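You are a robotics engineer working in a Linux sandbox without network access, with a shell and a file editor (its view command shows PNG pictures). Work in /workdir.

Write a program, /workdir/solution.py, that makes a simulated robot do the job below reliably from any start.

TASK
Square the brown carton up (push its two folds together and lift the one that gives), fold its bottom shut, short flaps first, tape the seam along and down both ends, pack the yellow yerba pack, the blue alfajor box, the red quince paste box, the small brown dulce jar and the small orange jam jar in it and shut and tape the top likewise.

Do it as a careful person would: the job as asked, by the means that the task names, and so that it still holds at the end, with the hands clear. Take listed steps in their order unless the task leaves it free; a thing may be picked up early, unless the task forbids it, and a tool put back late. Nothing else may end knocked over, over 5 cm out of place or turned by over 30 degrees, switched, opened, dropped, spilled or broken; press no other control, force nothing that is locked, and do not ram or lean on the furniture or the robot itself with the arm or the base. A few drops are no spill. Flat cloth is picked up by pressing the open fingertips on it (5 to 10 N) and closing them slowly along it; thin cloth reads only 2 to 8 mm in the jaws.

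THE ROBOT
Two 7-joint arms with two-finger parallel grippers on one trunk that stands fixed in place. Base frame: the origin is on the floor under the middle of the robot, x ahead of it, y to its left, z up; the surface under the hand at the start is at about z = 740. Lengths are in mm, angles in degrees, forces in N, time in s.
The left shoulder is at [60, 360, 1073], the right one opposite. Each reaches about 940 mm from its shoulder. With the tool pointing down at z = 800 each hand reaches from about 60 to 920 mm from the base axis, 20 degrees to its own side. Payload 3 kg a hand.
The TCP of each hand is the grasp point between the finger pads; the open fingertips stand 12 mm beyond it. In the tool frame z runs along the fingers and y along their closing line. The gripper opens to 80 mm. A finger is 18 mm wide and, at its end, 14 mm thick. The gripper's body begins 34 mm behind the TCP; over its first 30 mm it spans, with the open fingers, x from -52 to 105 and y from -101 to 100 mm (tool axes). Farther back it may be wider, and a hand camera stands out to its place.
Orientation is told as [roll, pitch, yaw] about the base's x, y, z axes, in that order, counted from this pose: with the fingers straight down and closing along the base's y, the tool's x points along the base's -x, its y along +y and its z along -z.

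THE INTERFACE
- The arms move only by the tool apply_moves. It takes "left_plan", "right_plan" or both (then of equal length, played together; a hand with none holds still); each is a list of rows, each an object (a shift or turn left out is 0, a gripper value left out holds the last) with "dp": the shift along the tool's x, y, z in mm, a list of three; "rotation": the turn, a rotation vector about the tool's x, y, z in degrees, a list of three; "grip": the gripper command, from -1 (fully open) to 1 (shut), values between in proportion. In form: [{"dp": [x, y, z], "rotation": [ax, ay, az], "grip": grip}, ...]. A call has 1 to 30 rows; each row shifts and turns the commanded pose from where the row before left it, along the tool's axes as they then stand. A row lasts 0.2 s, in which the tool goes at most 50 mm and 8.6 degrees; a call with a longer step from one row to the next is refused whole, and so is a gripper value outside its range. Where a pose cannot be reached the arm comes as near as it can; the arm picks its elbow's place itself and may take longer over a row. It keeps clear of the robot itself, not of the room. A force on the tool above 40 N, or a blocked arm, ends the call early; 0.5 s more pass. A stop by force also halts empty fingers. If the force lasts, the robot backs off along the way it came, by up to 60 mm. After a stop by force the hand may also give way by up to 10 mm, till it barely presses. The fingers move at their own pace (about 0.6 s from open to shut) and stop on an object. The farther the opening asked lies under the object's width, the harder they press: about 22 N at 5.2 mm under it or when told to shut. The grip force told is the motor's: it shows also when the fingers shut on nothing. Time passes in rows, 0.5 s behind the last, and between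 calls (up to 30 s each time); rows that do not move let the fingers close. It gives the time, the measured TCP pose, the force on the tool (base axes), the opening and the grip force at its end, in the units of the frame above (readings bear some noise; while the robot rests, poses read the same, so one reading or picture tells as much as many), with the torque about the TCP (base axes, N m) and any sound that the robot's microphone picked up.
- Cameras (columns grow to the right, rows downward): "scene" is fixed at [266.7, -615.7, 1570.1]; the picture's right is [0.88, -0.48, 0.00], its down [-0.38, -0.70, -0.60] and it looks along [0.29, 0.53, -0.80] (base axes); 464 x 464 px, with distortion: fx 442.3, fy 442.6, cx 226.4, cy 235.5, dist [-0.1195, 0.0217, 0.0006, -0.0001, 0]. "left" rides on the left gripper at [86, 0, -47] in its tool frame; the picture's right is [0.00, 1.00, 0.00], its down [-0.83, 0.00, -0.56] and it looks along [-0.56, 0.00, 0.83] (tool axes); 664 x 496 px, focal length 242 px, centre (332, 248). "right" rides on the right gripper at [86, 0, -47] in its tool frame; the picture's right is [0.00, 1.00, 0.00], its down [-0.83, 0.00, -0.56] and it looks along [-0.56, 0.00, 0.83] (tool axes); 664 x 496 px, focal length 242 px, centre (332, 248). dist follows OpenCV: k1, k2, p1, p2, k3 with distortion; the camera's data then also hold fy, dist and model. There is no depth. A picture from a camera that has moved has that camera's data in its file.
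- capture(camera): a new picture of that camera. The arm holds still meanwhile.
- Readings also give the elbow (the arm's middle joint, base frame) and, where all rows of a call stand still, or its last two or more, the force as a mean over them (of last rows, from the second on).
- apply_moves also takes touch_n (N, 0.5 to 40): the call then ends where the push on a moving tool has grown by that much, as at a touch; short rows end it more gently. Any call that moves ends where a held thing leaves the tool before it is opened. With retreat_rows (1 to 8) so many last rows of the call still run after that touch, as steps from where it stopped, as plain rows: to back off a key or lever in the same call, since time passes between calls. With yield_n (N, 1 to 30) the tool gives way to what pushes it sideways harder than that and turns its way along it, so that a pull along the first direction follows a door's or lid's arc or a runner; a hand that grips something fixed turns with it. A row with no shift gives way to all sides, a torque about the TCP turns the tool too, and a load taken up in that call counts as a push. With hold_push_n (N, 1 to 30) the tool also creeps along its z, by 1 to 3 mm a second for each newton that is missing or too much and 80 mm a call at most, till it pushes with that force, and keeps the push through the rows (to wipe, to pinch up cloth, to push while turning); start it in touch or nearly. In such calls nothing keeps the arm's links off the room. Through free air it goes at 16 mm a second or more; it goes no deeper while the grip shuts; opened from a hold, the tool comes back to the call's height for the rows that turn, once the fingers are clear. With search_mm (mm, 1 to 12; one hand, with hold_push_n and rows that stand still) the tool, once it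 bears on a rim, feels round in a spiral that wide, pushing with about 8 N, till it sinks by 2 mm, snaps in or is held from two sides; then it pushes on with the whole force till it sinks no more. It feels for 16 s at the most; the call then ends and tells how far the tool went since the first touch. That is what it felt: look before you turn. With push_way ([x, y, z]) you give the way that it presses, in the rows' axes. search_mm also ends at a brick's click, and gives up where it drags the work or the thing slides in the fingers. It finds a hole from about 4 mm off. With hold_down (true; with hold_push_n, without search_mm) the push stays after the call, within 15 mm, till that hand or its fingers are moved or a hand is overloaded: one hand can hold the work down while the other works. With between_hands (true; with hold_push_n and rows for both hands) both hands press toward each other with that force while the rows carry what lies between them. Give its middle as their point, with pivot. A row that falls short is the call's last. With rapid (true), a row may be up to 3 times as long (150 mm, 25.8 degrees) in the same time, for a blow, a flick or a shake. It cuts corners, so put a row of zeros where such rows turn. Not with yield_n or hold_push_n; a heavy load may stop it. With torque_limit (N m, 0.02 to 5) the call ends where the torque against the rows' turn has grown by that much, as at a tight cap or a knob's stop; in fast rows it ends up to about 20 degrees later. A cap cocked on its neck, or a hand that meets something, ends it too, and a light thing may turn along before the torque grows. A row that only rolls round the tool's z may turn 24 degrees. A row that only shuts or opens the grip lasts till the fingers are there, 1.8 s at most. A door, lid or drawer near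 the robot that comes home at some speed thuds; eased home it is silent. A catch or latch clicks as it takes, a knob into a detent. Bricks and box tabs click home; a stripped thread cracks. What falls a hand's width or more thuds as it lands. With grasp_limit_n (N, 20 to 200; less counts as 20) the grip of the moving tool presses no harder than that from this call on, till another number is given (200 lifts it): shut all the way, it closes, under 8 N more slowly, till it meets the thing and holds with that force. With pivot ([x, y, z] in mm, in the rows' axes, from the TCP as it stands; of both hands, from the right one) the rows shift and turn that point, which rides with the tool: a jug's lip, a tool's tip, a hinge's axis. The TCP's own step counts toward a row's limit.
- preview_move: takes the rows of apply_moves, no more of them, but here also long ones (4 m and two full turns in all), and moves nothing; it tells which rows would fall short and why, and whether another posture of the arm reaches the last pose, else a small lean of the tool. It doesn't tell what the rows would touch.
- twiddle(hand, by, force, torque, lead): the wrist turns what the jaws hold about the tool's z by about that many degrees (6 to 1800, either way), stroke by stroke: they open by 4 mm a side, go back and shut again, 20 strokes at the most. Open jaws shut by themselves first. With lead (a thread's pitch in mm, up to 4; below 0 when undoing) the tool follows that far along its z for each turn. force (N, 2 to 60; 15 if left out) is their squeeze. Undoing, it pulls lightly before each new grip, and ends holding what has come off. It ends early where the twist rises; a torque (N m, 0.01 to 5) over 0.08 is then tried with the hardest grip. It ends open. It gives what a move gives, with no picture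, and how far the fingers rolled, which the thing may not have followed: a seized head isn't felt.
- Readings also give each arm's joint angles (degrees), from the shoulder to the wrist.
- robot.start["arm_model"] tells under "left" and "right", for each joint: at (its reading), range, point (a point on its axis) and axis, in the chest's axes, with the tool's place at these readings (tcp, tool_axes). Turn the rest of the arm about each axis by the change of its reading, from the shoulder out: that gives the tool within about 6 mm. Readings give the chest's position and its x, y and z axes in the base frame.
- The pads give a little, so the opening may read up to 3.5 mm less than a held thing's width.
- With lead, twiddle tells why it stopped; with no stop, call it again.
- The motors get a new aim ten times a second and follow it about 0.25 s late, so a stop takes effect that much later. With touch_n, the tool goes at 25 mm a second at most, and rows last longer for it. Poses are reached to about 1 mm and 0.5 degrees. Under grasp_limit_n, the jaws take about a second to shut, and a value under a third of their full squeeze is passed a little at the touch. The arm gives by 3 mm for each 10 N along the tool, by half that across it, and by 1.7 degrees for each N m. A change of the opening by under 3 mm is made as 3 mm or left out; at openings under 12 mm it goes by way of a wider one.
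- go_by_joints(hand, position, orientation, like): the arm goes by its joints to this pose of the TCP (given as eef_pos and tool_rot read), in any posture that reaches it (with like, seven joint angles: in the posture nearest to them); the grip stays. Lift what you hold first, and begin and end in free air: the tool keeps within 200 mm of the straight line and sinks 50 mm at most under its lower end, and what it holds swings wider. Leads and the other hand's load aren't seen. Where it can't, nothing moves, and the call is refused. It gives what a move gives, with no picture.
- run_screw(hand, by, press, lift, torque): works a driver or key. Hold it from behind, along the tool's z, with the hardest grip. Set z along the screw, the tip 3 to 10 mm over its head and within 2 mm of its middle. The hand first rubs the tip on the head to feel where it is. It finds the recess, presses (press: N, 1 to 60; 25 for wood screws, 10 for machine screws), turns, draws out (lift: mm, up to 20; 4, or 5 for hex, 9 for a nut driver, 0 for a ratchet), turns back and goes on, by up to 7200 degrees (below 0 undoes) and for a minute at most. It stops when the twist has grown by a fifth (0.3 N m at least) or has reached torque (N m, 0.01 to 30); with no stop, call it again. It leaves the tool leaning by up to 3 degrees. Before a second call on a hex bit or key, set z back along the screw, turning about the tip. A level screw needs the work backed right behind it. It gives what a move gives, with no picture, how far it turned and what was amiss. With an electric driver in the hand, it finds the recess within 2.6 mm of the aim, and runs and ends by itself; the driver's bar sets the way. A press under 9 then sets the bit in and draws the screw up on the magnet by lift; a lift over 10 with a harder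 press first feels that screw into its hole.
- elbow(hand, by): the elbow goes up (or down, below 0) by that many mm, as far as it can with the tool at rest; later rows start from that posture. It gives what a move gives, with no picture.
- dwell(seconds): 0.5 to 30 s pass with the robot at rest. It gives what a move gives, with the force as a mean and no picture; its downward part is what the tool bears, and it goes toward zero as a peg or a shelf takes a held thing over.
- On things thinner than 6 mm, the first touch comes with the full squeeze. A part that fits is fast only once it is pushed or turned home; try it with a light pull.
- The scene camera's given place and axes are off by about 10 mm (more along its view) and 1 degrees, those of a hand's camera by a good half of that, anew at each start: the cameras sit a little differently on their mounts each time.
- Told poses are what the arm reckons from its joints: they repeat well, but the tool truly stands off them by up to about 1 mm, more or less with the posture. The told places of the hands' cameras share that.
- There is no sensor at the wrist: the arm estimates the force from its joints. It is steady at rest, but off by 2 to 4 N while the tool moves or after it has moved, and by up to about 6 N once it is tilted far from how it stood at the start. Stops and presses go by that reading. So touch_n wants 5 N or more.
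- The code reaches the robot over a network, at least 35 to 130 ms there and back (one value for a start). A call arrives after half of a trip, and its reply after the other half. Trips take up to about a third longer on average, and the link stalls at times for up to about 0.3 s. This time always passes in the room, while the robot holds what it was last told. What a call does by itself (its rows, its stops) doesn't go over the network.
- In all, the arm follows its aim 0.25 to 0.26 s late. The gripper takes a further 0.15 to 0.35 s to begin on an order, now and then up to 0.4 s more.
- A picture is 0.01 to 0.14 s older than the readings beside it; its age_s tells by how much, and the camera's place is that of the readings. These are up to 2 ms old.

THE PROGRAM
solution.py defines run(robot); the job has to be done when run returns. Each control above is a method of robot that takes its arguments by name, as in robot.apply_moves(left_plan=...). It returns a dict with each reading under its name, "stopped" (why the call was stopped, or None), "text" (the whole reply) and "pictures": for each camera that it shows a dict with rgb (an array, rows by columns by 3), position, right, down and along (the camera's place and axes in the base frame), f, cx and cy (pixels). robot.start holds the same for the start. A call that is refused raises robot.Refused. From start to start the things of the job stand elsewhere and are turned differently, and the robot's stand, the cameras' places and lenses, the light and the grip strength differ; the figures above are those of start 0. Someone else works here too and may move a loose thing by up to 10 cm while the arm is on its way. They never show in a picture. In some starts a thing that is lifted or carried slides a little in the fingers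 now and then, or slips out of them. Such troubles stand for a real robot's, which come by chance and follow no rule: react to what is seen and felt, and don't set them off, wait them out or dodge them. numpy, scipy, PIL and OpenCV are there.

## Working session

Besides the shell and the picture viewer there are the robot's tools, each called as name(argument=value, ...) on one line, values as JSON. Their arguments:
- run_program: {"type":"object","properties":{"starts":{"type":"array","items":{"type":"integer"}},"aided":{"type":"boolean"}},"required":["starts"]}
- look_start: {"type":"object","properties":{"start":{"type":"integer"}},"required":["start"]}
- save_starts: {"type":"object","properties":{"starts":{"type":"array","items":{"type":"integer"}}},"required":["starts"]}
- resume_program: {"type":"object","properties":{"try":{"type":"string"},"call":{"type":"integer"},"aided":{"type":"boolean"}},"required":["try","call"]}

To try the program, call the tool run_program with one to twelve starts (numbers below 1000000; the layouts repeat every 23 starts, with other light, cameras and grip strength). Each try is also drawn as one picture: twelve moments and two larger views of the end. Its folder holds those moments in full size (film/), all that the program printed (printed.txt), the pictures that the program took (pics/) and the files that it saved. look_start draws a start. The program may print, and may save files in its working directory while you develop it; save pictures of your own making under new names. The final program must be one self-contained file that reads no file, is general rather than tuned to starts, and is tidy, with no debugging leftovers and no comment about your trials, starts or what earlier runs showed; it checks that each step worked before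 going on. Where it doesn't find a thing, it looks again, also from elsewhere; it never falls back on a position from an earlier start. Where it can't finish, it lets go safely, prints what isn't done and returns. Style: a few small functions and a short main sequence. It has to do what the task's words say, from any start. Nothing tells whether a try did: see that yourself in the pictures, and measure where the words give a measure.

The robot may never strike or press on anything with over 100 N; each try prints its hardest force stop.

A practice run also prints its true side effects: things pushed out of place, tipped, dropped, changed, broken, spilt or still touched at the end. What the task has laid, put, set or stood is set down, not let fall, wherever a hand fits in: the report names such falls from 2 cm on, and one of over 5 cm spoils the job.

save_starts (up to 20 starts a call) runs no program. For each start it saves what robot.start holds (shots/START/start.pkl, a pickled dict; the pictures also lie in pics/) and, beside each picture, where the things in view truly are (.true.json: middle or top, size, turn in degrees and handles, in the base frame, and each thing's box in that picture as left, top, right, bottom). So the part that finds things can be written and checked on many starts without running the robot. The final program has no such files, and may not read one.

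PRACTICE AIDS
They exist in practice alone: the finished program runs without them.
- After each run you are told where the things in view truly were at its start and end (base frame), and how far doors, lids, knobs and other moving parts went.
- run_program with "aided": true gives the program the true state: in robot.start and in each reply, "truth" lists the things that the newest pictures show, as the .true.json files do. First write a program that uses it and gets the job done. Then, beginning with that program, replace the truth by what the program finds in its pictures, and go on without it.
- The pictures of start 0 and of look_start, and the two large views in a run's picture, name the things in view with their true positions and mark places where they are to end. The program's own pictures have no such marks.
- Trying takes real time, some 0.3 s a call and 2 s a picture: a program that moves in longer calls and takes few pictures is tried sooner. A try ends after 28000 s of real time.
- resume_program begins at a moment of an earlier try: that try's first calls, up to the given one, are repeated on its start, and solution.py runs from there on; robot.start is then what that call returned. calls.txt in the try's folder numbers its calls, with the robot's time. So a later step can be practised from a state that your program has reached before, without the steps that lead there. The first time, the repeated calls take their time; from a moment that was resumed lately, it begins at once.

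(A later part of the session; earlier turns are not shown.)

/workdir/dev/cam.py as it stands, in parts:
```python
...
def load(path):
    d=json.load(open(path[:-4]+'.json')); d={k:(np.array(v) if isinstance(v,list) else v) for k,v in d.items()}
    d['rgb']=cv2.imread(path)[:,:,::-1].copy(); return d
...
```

View /workdir/dev/a.png

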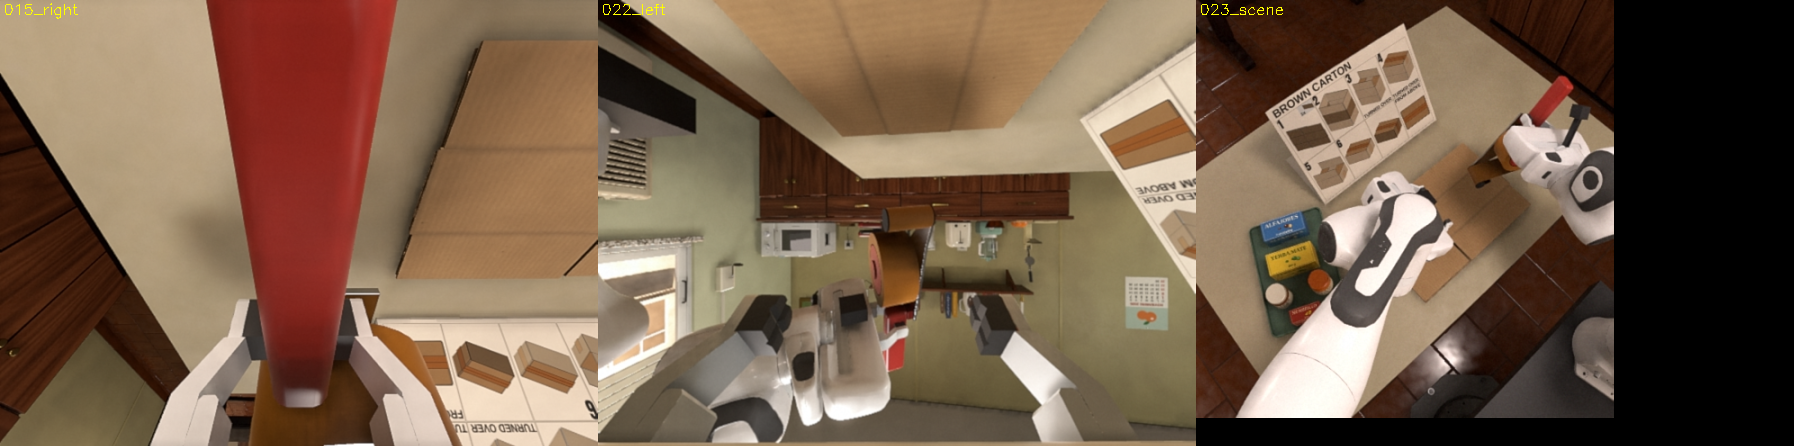

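```bash
cd /workdir; ls; ls dev runs; cat dev/lib0.py
```

```text
dev
pics
runs
shots
solution.py
start0
dev:
a.png
b.png
cam.py
e1.py
e2.py
e3.py
e4.py
e5.py
e6.py
e7.py
e8.py
lib0.py
m0.png
m1.png
mont.py
t.py
tr.py
v.py
variant.txt

runs:
002_start1
004_start0
005_start19
006_start0
006_start1
006_start10
006_start11
006_start2
006_start3
006_start4
006_start5
006_start6
006_start7
006_start8
006_start9
007_start2
008_start2
009_start2
009_start25
009_start48
010_start2
011_start2
012_start2
import numpy as np, cv2, time, json, os, pickle
from scipy.spatial.transform import Rotation as Rot
R0 = np.diag([-1.0, 1.0, -1.0])
Z = np.array([0, 0, 1.0])
def unit(v):
    v = np.asarray(v, float); return v / np.linalg.norm(v)
def rpy2R(a): return Rot.from_euler('xyz', a, degrees=True).as_matrix() @ R0
def R2rpy(R): return Rot.from_matrix(R @ R0).as_euler('xyz', degrees=True)
def turn(axis, deg): return Rot.from_rotvec(unit(axis) * np.radians(deg)).as_matrix()
def frame(z, x):
    z = unit(z); x = np.asarray(x, float); x = unit(x - z * (x @ z)); return np.column_stack([x, np.cross(z, x), z])
def look_pose(campos, target, upish):
    al = unit(np.asarray(target, float) - campos)
    dn = unit(-np.asarray(upish, float) + al * (np.asarray(upish, float) @ al))
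    rt = np.cross(dn, al)
    C = np.column_stack([rt, dn, al])
    Ct = np.column_stack([[0, 1, 0], unit([-0.827, 0, -0.562]), unit([-0.562, 0, 0.827])])
    R = C @ Ct.T
    return np.asarray(campos, float) - R @ np.array([86, 0, -47.0]), R
class Rig:
    def __init__(s, robot):
        s.r = robot; s.last = robot.start; s.n = 0
        s.aim = {h: s.pose(h) for h in ('left', 'right')}
    def pose(s, h): return np.array(s.last[h + '_eef_pos'], float), rpy2R(s.last[h + '_tool_rot'])
    def force(s, h): return np.array(s.last[h + '_wrist_force'], float)
    def take(s, rep):
        s.n += 1
        if 'left_eef_pos' in rep: s.last = rep
        return rep
    def rows(s, h, poses, start=None):
        p, R = start or s.aim[h]; out = []
        for q, Q in poses:
            out.append({'dp': (R.T @ (q - p)).tolist(), 'rotation': np.degrees(Rot.from_matrix(R.T @ Q).as_rotvec()).tolist()})
            p, R = q, Q
        return out
    def path(s, goals, step=45, ang=8):
        """goals: {hand: [(p,R),...]} equal lengths"""
        cur = {h: s.aim[h] for h in goals}; out = {h: [] for h in goals}
        for k in range(len(next(iter(goals.values())))):
            n = 1; seg = {}
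            for h in goals:
                p, R = cur[h]; q, Q = goals[h][k]
                q = p if q is None else np.asarray(q, float); Q = R if Q is None else Q
                rv = Rot.from_matrix(R.T @ Q).as_rotvec()
                n = max(n, int(np.ceil(np.linalg.norm(q - p) / step)), int(np.ceil(np.degrees(np.linalg.norm(rv)) / ang)))
                seg[h] = (p, R, q, rv); cur[h] = (q, Q)
            for h, (p, R, q, rv) in seg.items():
                out[h] += [(p + (q - p) * i / n, R @ Rot.from_rotvec(rv * i / n).as_matrix()) for i in range(1, n + 1)]
        return out
    def move(s, left=None, right=None, step=45, ang=8, grip=None, **kw):
        goals = {h: (g if isinstance(g, list) else [g]) for h, g in (('left', left), ('right', right)) if g is not None}
        P = s.path(goals, step, ang); n = len(next(iter(P.values())))
        for i in range(0, n, 30):
            plans = {h + '_plan': s.rows(h, P[h][i:i + 30]) for h in P}
            for pl in plans.values():
                for r in pl:
                    d = np.linalg.norm(r['dp']); a = np.linalg.norm(r['rotation'])
                    if d > 49.5: r['dp'] = [x * 49.5 / d for x in r['dp']]
                    if a > 8.5: r['rotation'] = [x * 8.5 / a for x in r['rotation']]
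                if grip is not None: pl[0]['grip'] = grip
            rep = s.take(s.r.apply_moves(**plans, **kw))
            for h in P: s.aim[h] = P[h][i:i + 30][-1]
            if rep['stopped']:
                for h in P: s.aim[h] = s.pose(h)
                print('  STOP', s.n, rep['stopped']); break
        for h in P:
            e = np.linalg.norm(s.pose(h)[0] - P[h][-1][0])
            ea = np.degrees(Rot.from_matrix(s.pose(h)[1].T @ P[h][-1][1]).magnitude())
            if e > 12 or ea > 4:
                s.aim[h] = s.pose(h); print('  short', s.n, h, round(e, 1), round(ea, 1), s.last[h + '_joint angles'])
        return rep
    def grip(s, h, mm, **kw):
        hs = [h] if isinstance(h, str) else h
        return s.take(s.r.apply_moves(**{k + '_plan': [{'grip': float(np.clip(1 - mm / 40, -1, 1))}] for k in hs}, **kw))
    def cap(s, c):
        rep = s.take(s.r.capture(camera=c)); return rep['pictures'][c]
    def show(s, tag=''):
        L = s.last
        print(f"[{s.n}] {tag} t={L['time']}", *[f"| {h[0]} {L[h+'_eef_pos']} {L[h+'_tool_rot']} F{L[h+'_wrist_force']} o{L[h+'_opening']}" for h in ('left', 'right')])
def truth(rep, name):
    for t in rep.get('truth', []):
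        if t['name'] == name: return t
def state(rep, tag=''):
    out = []
    for t in rep.get('truth', []):
        n = t['name']
        if n == 'brown carton': out.append(f"C{t['centre']} y{t['yaw']} t{t['tilt']}")
        elif n.startswith('brown carton') and 'now' in t: out.append(''.join(w[0] for w in n.split()[2:]).replace('bb','Bb').replace('bt','Bt') + f"={t['now']:.0f}")
        elif n == 'red tape gun': out.append(f"G{t['centre']} y{t['yaw']} t{t['tilt']}")
    print('   T', tag, ' '.join(out))
def down(yaw): return rpy2R([0, 0, yaw])
def variant():
    p = '/workdir/dev/variant.txt'; k = int(open(p).read()); open(p, 'w').write(str(k + 1)); return k
def brief(rep):
    T = {t['name']: t for t in rep.get('truth', [])}; c = T.get('brown carton', {})
    th = [T[n]['now'] for n in ('brown carton left wall', 'brown carton right wall') if n in T] + [180 - T[n]['now'] for n in ('brown carton back wall',) if n in T]
    return f"th={th[0] if th else None} tilt={c.get('tilt')} C={c.get('centre')}"
def gunline(rep):
    t = truth(rep, 'red tape gun')
    return t and f"G{t['centre']} y{t['yaw']} t{t['tilt']} h{t.get('handles')} " + str({k: v for k, v in t.items() if k not in ('name','centre','yaw','tilt','handles','size','foot_top_z')})
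ROLLER = np.array([141.5, -50.5, 0])
```

```bash
cd /workdir; cat dev/e5.py; cat dev/e8.py; cat dev/cam.py dev/v.py
```

```text
def run(robot):
    g = Rig(robot)
    t = truth(robot.start, 'brown carton'); C = np.array([*t['centre'][:2], 740.]); a = np.radians(t['yaw'])
    u = np.array([np.cos(a), np.sin(a), 0]); v = np.cross(Z, u)
    def tipL(uu, z, lean=0):
        R = turn(v, -lean) @ frame(-Z, -u); return (C + u * uu + Z * z - R @ np.array([-9, 0, 7.]), R)
    def tipR(uu, z, lean=0):
        R = turn(v, lean) @ frame(-Z, u); return (C + u * uu + Z * z - R @ np.array([-9, 0, 7.]), R)
    g.move(left=tipL(-135, 120), right=tipR(295, 120, -14), grip=-0.25)
    g.move(left=tipL(-130, 20, 5), right=tipR(292, 20, -14), step=30)
    g.move(left=tipL(-130, 8, 5), right=tipR(292, 7, -14), step=4); g.show()
    state(robot.capture(camera='right'))
    rep = g.move(left=tipL(-117, 8, 5), right=tipR(277, 7, -14), step=5)
    rep = g.move(left=tipL(-111, 8, 5), right=tipR(271, 19, -14), step=3); g.show(); print(brief(rep))
    def conf(th, tilt):
        r = np.radians(th); b = np.radians(tilt)
        B = np.array([120., 3.5]); A = B + 240 * np.array([-np.cos(b), np.sin(b)]); Cc = B + 160 * np.array([np.cos(r - b), np.sin(r - b)])
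        return A, Cc
    for th, tilt, ll, lr, sq in ((15, 0, 5, -10, 5), (30, 0, 5, -5, 2), (45, 3, 8, 0, 0), (60, 12, 15, 5, -1), (75, 22, 28, 15, -2), (90, 30, 38, 25, -2), (105, 35, 42, 30, -3), (118, 38, 45, 35, -3)):
        A, Cc = conf(th, tilt)
        rep = g.move(left=tipL(A[0] + sq, A[1] + 4 * (th < 40), ll), right=tipR(Cc[0] - sq, Cc[1], lr), step=6); print(th, g.force('left'), g.force('right'), brief(rep))
    robot.capture(camera='right'); robot.capture(camera='left'); state(robot.capture(camera='scene'))
    for d in (10, 20, 30, 45, 70):
        rep = g.move(left=tipL(A[0] - d, A[1], ll), right=tipR(Cc[0] + d, Cc[1], lr), step=5); print(d, brief(rep))
    state(robot.capture(camera='scene'))
def run(robot):
    g = Rig(robot)
    g.move(right=look_pose(np.array([520,-560,1020.]),[540,-560,740],[-1,0,0]))
    t = truth(robot.capture(camera='right'), 'red tape gun'); print(t)
    c = np.array(t['centre']); G = turn(Z, t['yaw'])
    Tg = frame([0, 0, -1], [-1, 0, 0]); pg = np.array([-45, -17, 0.])
    P = c + G @ pg; R = G @ Tg
    g.move(right=(P + Z * 60, R), grip=-0.3)
    g.move(right=(P, R), step=15); g.show()
    rep = g.grip('right', 0); print(rep['right_opening'], rep['right_grip_force'], gunline(rep))
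    rep = robot.dwell(seconds=1); print(rep['right_wrist_force'], rep['right_torque'], rep['right_opening'], rep['right_grip_force'])
    for dz in (5, 20, 60, 150):
        rep = g.move(right=(P + Z * dz, R), step=10); print(dz, rep['right_wrist_force'], rep['right_torque'], rep['right_opening'], rep['right_grip_force'], gunline(rep))
    rep = robot.dwell(seconds=5); print(rep['right_wrist_force'], rep['right_torque'], gunline(rep))
    robot.capture(camera='right')
    Gv = np.column_stack([-Z, [0, -1, 0], [-1, 0, 0]])
    rep = g.move(right=[(P + Z * 260, R), (np.array([520, -450, 1060.]), Gv @ Tg)], step=30, ang=6); g.show(); print(gunline(rep), rep['right_joint angles'])
    rep = robot.dwell(seconds=2); print(rep['right_wrist_force'], rep['right_torque'], gunline(rep))
    g.move(left=look_pose(np.array([560, -150, 900.]), [520, -450, 900], [0, 0, -1]) )
    print(gunline(robot.capture(camera='left')))
    robot.capture(camera='scene')
import json,cv2,numpy as np
def load(path):
    d=json.load(open(path[:-4]+'.json')); d={k:(np.array(v) if isinstance(v,list) else v) for k,v in d.items()}
    d['rgb']=cv2.imread(path)[:,:,::-1].copy(); return d
def project(c,P):
    P=np.asarray(P,float)-c['position']; z=P@c['along']; x=P@c['right']/z; y=P@c['down']/z
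    if 'dist' in c and c['dist'] is not None:
        k1,k2,p1,p2,k3=c['dist']; r=x*x+y*y; s=1+k1*r+k2*r*r+k3*r**3
        x,y=x*s+2*p1*x*y+p2*(r+2*x*x), y*s+p1*(r+2*y*y)+2*p2*x*y
    return np.stack([c['cx']+c['f']*x,c['cy']+c.get('fy',c['f'])*y],-1)
def ortho(c,o,ex,ey,xr,yr,res,grid=10):
    xs=np.arange(xr[0],xr[1],res); ys=np.arange(yr[1],yr[0],-res)
    P=np.asarray(o,float)+xs[None,:,None]*np.asarray(ex,float)+ys[:,None,None]*np.asarray(ey,float)
    uv=(project(c,P)-0.5).astype(np.float32)
    im=cv2.remap(c['rgb'],uv[...,0],uv[...,1],cv2.INTER_CUBIC)
    if grid:
        ov=im.copy()
        for x in np.arange(np.ceil(xr[0]/grid)*grid,xr[1],grid):
            i=int(round((x-xr[0])/res)); cv2.line(ov,(i,0),(i,im.shape[0]),(0,255,255),1)
        for y in np.arange(np.ceil(yr[0]/grid)*grid,yr[1],grid):
            i=int(round((yr[1]-y)/res)); cv2.line(ov,(0,i),(im.shape[1],i),(0,255,255),1)
        im=cv2.addWeighted(im,0.75,ov,0.25,0)
        for x in np.arange(np.ceil(xr[0]/grid/2)*grid*2,xr[1],grid*2):
            cv2.putText(im,'%d'%x,(int((x-xr[0])/res)+1,10),0,0.35,(255,255,255),1)
        for y in np.arange(np.ceil(yr[0]/grid/2)*grid*2,yr[1],grid*2):
            cv2.putText(im,'%d'%y,(1,int((yr[1]-y)/res)-2),0,0.35,(255,255,255),1)
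    return im
def save(p,im): cv2.imwrite(p,im[:,:,::-1])
#!/usr/bin/env python3
"""v.py out cols scale files... ; file spec: path[:x0,y0,x1,y1][@r]"""
import sys,cv2,numpy as np,os
out,cols,sc=sys.argv[1],int(sys.argv[2]),float(sys.argv[3])
ims=[]
for f in sys.argv[4:]:
    rot=f.endswith('@r'); f=f[:-2] if rot else f
    box=None
    if ':' in f: f,b=f.split(':'); box=[int(x) for x in b.split(',')]
    im=cv2.imread(f)
    if box: im=im[box[1]:box[3],box[0]:box[2]]
    if rot: im=im[::-1,::-1]
    im=cv2.resize(np.ascontiguousarray(im),None,fx=sc,fy=sc,interpolation=cv2.INTER_CUBIC if sc>1 else cv2.INTER_AREA)
    cv2.putText(im,os.path.basename(f)[:-4],(3,14),0,0.5,(0,255,255),1)
    ims.append(im)
H=max(i.shape[0] for i in ims);W=max(i.shape[1] for i in ims)
ims=[cv2.copyMakeBorder(i,0,H-i.shape[0],0,W-i.shape[1],0) for i in ims]
while len(ims)%cols: ims.append(np.zeros_like(ims[0]))
cv2.imwrite(out,np.vstack([np.hstack(ims[r:r+cols]) for r in range(0,len(ims),cols)]))
```

View /workdir/start0/pics/000_scene.png

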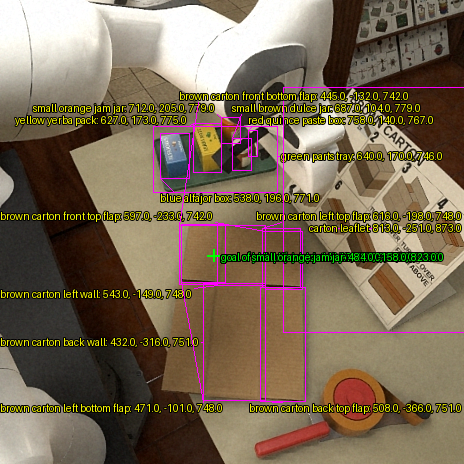

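```bash
cd /workdir; ls shots/2 shots/2/pics; python3 -c "
import json
for t in json.load(open('shots/2/pics/000_scene.true.json')): print(t)
"; python3 -c "
import pickle
s=pickle.load(open('shots/2/start.pkl','rb')); print(s.keys()); import pprint; pprint.pprint(s['arm_model'],width=200)
"; ls runs/004_start0 runs/004_start0/pics runs/002_start1/pics runs/005_start19/pics pics
```

```text
shots/2:
pics
start.pkl

shots/2/pics:
000_left.json
000_left.png
000_left.true.json
000_right.json
000_right.png
000_right.true.json
000_scene.json
000_scene.png
000_scene.true.json
time_s
things
dict_keys(['stopped', 'text', 'time', 'left_eef_pos', 'left_tool_rot', 'left_wrist_force', 'left_torque', 'left_opening', 'left_grip_force', 'left_joint angles', 'left_elbow', 'right_eef_pos', 'right_tool_rot', 'right_wrist_force', 'right_torque', 'right_opening', 'right_grip_force', 'right_joint angles', 'right_elbow', 'chest position', 'chest axes', 'pictures', 'arm_model'])
{'left': {'at': [17.15, -4.08, 4.85, 122.98, 0.39, 61.13, 21.74],
          'axis': [[0.0, 0.0, -1.0], [0.2949, 0.9555, 0.0], [0.068, -0.021, -0.9975], [0.3745, 0.9272, 0.006], [-0.8128, 0.3251, 0.4835], [0.3714, 0.9285, 0.0001], [0.0006, -0.0004, 1.0]],
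          'point': [[60.0, 360.0, 0.0], [60.0, 360.0, 0.0], [38.5, 366.6, 315.2], [114.8, 335.8, 321.0], [463.7, 195.6, 207.6], [463.7, 195.6, 207.6], [545.4, 163.0, 100.6]],
          'range': [[-164.0, 164.0], [-99.0, 99.0], [-164.0, 164.0], [6.0, 174.0], [-164.0, 164.0], [-33.0, 179.0], [-209.0, 119.0]],
          'slides': [False, False, False, False, False, False, False],
          'tcp': [545.3, 163.0, 0.6],
          'tool_axes': [[-1.0, 0.0011, 0.0006], [0.0011, 1.0, 0.0004], [-0.0006, 0.0004, -1.0]]},
 'right': {'at': [4.9, -22.32, 4.74, 143.36, 2.09, 58.9, 8.23],
           'axis': [[0.0, 0.0, 1.0], [-0.0854, 0.9964, 0.0], [-0.3784, -0.0324, 0.9251], [-0.1612, 0.9864, -0.0314], [0.8477, 0.1221, -0.5163], [-0.1426, 0.9898, -0.0001], [0.0003, -0.0001, -1.0]],
           'point': [[60.0, -360.0, 0.0], [60.0, -360.0, 0.0], [-59.6, -370.2, 292.3], [15.6, -357.0, 323.5], [382.8, -301.0, 195.9], [382.8, -301.0, 195.9], [469.9, -288.5, 88.9]],
           'range': [[-164.0, 164.0], [-99.0, 99.0], [-164.0, 164.0], [6.0, 174.0], [-164.0, 164.0], [-33.0, 179.0], [-209.0, 119.0]],
           'slides': [False, False, False, False, False, False, False],
           'tcp': [470.0, -288.5, -11.1],
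           'tool_axes': [[-1.0, 0.0005, -0.0003], [0.0005, 1.0, -0.0001], [0.0003, -0.0001, -1.0]]}}
pics:

runs/002_start1/pics:
000_left.json
000_left.png
000_right.json
000_right.png
000_scene.json
000_scene.png

runs/004_start0:
calls.txt
film
film.png
pics
printed.txt
solution.py

runs/004_start0/pics:
000_left.json
000_left.png
000_right.json
000_right.png
000_scene.json
000_scene.png
002_right.json
002_right.png
004_right.json
004_right.png
007_right.json
007_right.png
008_scene.json
008_scene.png

runs/005_start19/pics:
000_left.json
000_left.png
000_right.json
000_right.png
000_scene.json
000_scene.png
002_right.json
002_right.png
004_right.json
004_right.png
007_right.json
007_right.png
009_right.json
009_right.png
012_right.json
012_right.png
015_right.json
015_right.png
018_right.json
018_right.png
020_right.json
020_right.png
023_right.json
023_right.png
024_scene.json
024_scene.png
```

```bash
cd /workdir; python3 -c "
import json
for t in json.load(open('shots/2/pics/000_scene.true.json'))['things']: print(t)
"; python3 dev/v.py dev/a.png 2 1.0 runs/004_start0/pics/002_right.png@r runs/004_start0/pics/004_right.png@r runs/004_start0/pics/007_right.png@r runs/005_start19/pics/009_right.png@r
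```

```text
{'name': 'brown carton', 'centre': [560.0, -235.0, 742.0], 'size': [240.0, 101.0, 4.0], 'yaw': -90.0, 'tilt': 0, 'foot_top_z': [740.0, 743.0]}
{'name': 'yellow yerba pack', 'centre': [721.0, 64.0, 775.0], 'size': [115.0, 55.0, 60.0], 'yaw': -112.0, 'tilt': 0, 'foot_top_z': [745.0, 805.0], 'box': [77, 267, 138, 307]}
{'name': 'brown carton inside', 'top': [515.0, -235.0, 823.0], 'size': [228.0, 148.0], 'yaw': -90.0}
{'name': 'blue alfajor box', 'centre': [806.0, 29.0, 771.0], 'size': [110.0, 52.0, 52.0], 'yaw': -112.0, 'tilt': 0, 'foot_top_z': [745.0, 797.0], 'box': [71, 234, 126, 276]}
{'name': 'red quince paste box', 'centre': [596.0, 115.0, 767.0], 'size': [75.0, 32.0, 45.0], 'yaw': -112.0, 'tilt': 0, 'foot_top_z': [745.0, 790.0], 'box': [105, 334, 144, 356]}
{'name': 'small brown dulce jar', 'centre': [671.0, 140.0, 779.0], 'size': [51.0, 51.0, 68.0], 'yaw': -112.0, 'tilt': 0, 'foot_top_z': [745.0, 812.0]}
{'name': 'small orange jam jar', 'centre': [632.0, 44.0, 779.0], 'size': [51.0, 51.0, 68.0], 'yaw': -112.0, 'tilt': 0, 'foot_top_z': [745.0, 812.0], 'box': [125, 299, 152, 328]}
{'name': 'brown carton front bottom flap', 'centre': [469.0, -235.0, 742.0], 'handles': [[436.0, -196.0, 742.0]], 'moves': 'turns', 'axis': [0.0, 1.0, 0.0], 'pivot': [509.0, -235.0, 742.0], 'now': 0.0, 'shut_open': [90.0, 0.0], 'box': [232, 265, 325, 337]}
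{'name': 'brown carton left bottom flap', 'centre': [473.0, -195.0, 748.0], 'handles': [[440.0, -221.0, 749.0]], 'moves': 'turns', 'axis': [0.0, -1.0, 0.03], 'pivot': [513.0, -195.0, 748.0], 'now': 0.0, 'shut_open': [90.0, 0.0], 'box': [230, 265, 303, 335]}
{'name': 'brown carton back bottom flap', 'centre': [469.0, -395.0, 751.0], 'handles': [[436.0, -434.0, 751.0]], 'moves': 'turns', 'axis': [0.0, -1.0, 0.0], 'pivot': [509.0, -395.0, 751.0], 'now': 0.0, 'shut_open': [90.0, 0.0], 'box': [282, 210, 343, 289]}
{'name': 'brown carton left wall', 'centre': [560.0, -195.0, 748.0], 'moves': 'turns', 'axis': [-1.0, 0.0, 0.0], 'pivot': [560.0, -275.0, 749.0], 'now': 2.0, 'shut_open': [90.0, 0.0], 'box': [202, 236, 279, 310]}
{'name': 'brown carton back wall', 'centre': [560.0, -395.0, 751.0], 'moves': 'turns', 'axis': [-1.0, 0.0, 0.0], 'pivot': [560.0, -515.0, 749.0], 'now': 178.0, 'shut_open': [90.0, 0.0], 'box': [251, 191, 342, 265]}
{'name': 'brown carton front top flap', 'centre': [651.0, -235.0, 742.0], 'handles': [[684.0, -235.0, 742.0]], 'moves': 'turns', 'axis': [0.0, -1.0, 0.0], 'pivot': [611.0, -235.0, 742.0], 'now': 0.0, 'shut_open': [90.0, 0.0], 'box': [180, 213, 252, 272]}
{'name': 'brown carton left top flap', 'centre': [647.0, -195.0, 748.0], 'handles': [[680.0, -195.0, 748.0]], 'moves': 'turns', 'axis': [0.0, 1.0, -0.03], 'pivot': [607.0, -195.0, 748.0], 'now': 0.0, 'shut_open': [90.0, 0.0], 'box': [181, 215, 252, 279]}
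{'name': 'brown carton back top flap', 'centre': [651.0, -395.0, 751.0], 'handles': [[684.0, -395.0, 751.0]], 'moves': 'turns', 'axis': [0.0, 1.0, 0.0], 'pivot': [611.0, -395.0, 751.0], 'now': 0.0, 'shut_open': [90.0, 0.0], 'box': [230, 158, 310, 235]}
{'name': 'green parts tray', 'centre': [709.0, 69.0, 746.0], 'size': [200.0, 300.0, 13.0], 'yaw': -112.0, 'tilt': 0, 'foot_top_z': [740.0, 753.0], 'box': [58, 230, 171, 359]}
```

View /workdir/dev/a.png

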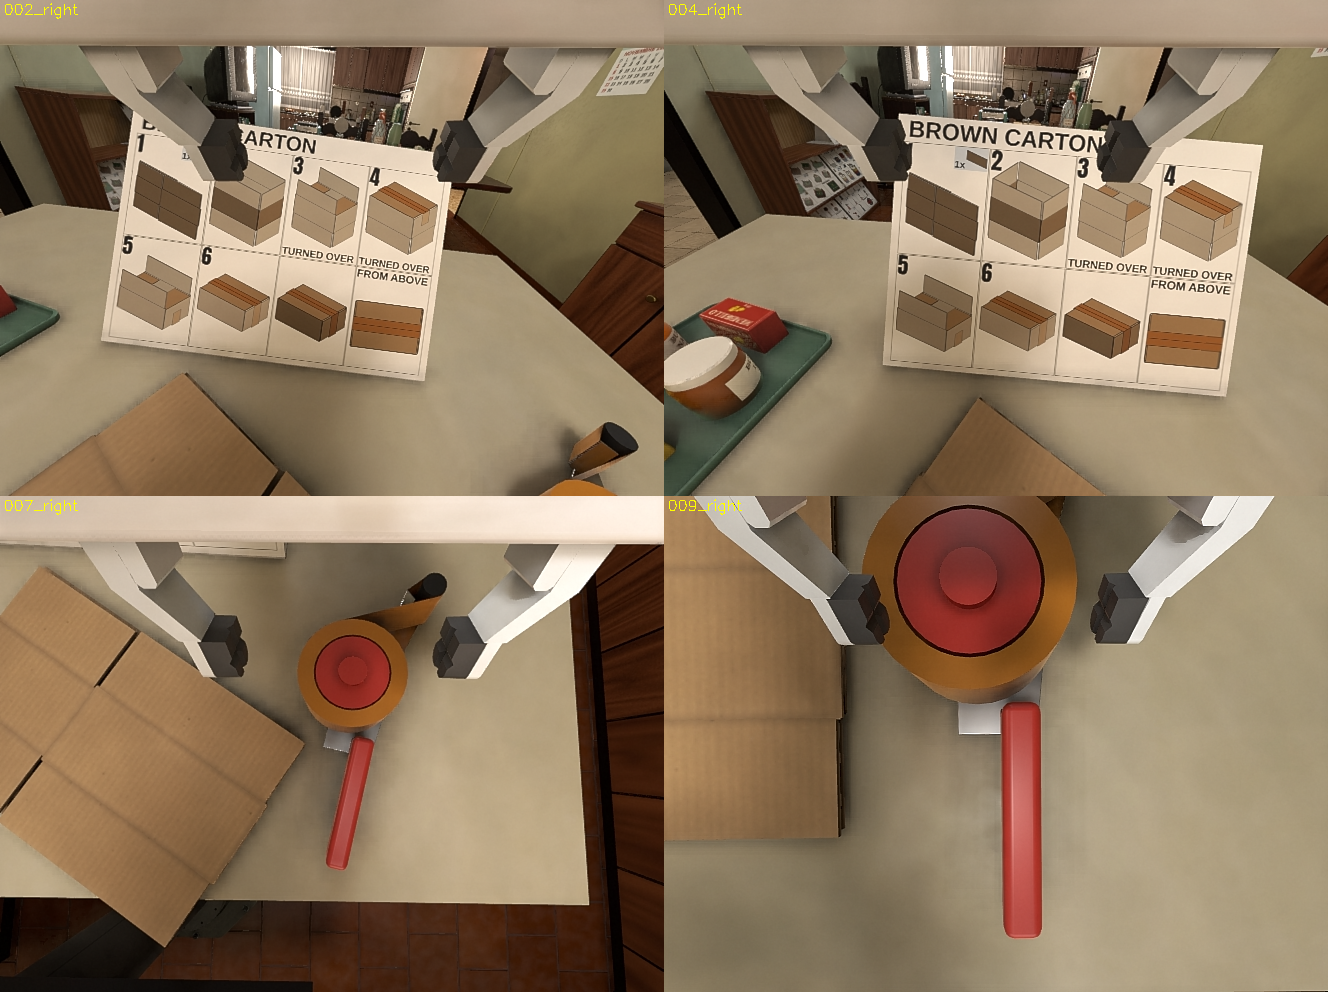

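```bash
cd /workdir; python3 dev/v.py dev/a.png 2 1.0 runs/005_start19/pics/012_right.png@r runs/005_start19/pics/015_right.png@r runs/005_start19/pics/018_right.png@r runs/005_start19/pics/020_right.png@r runs/005_start19/pics/023_right.png@r runs/012_start2/pics/$(ls runs/012_start2/pics | grep left.png | tail -1)@r; ls runs/012_start2/pics runs/012_start2/film
```

```text
runs/012_start2/film:
00_0s.png
01_5s.png
02_5s.png
03_11s.png
04_21s.png
05_21s.png
06_27s.png
07_27s.png
08_34s.png
09_34s.png
10_34s.png
11_35s.png

runs/012_start2/pics:
000_left.json
000_left.png
000_right.json
000_right.png
000_scene.json
000_scene.png
002_right.json
002_right.png
015_right.json
015_right.png
022_left.json
022_left.png
023_scene.json
023_scene.png
```

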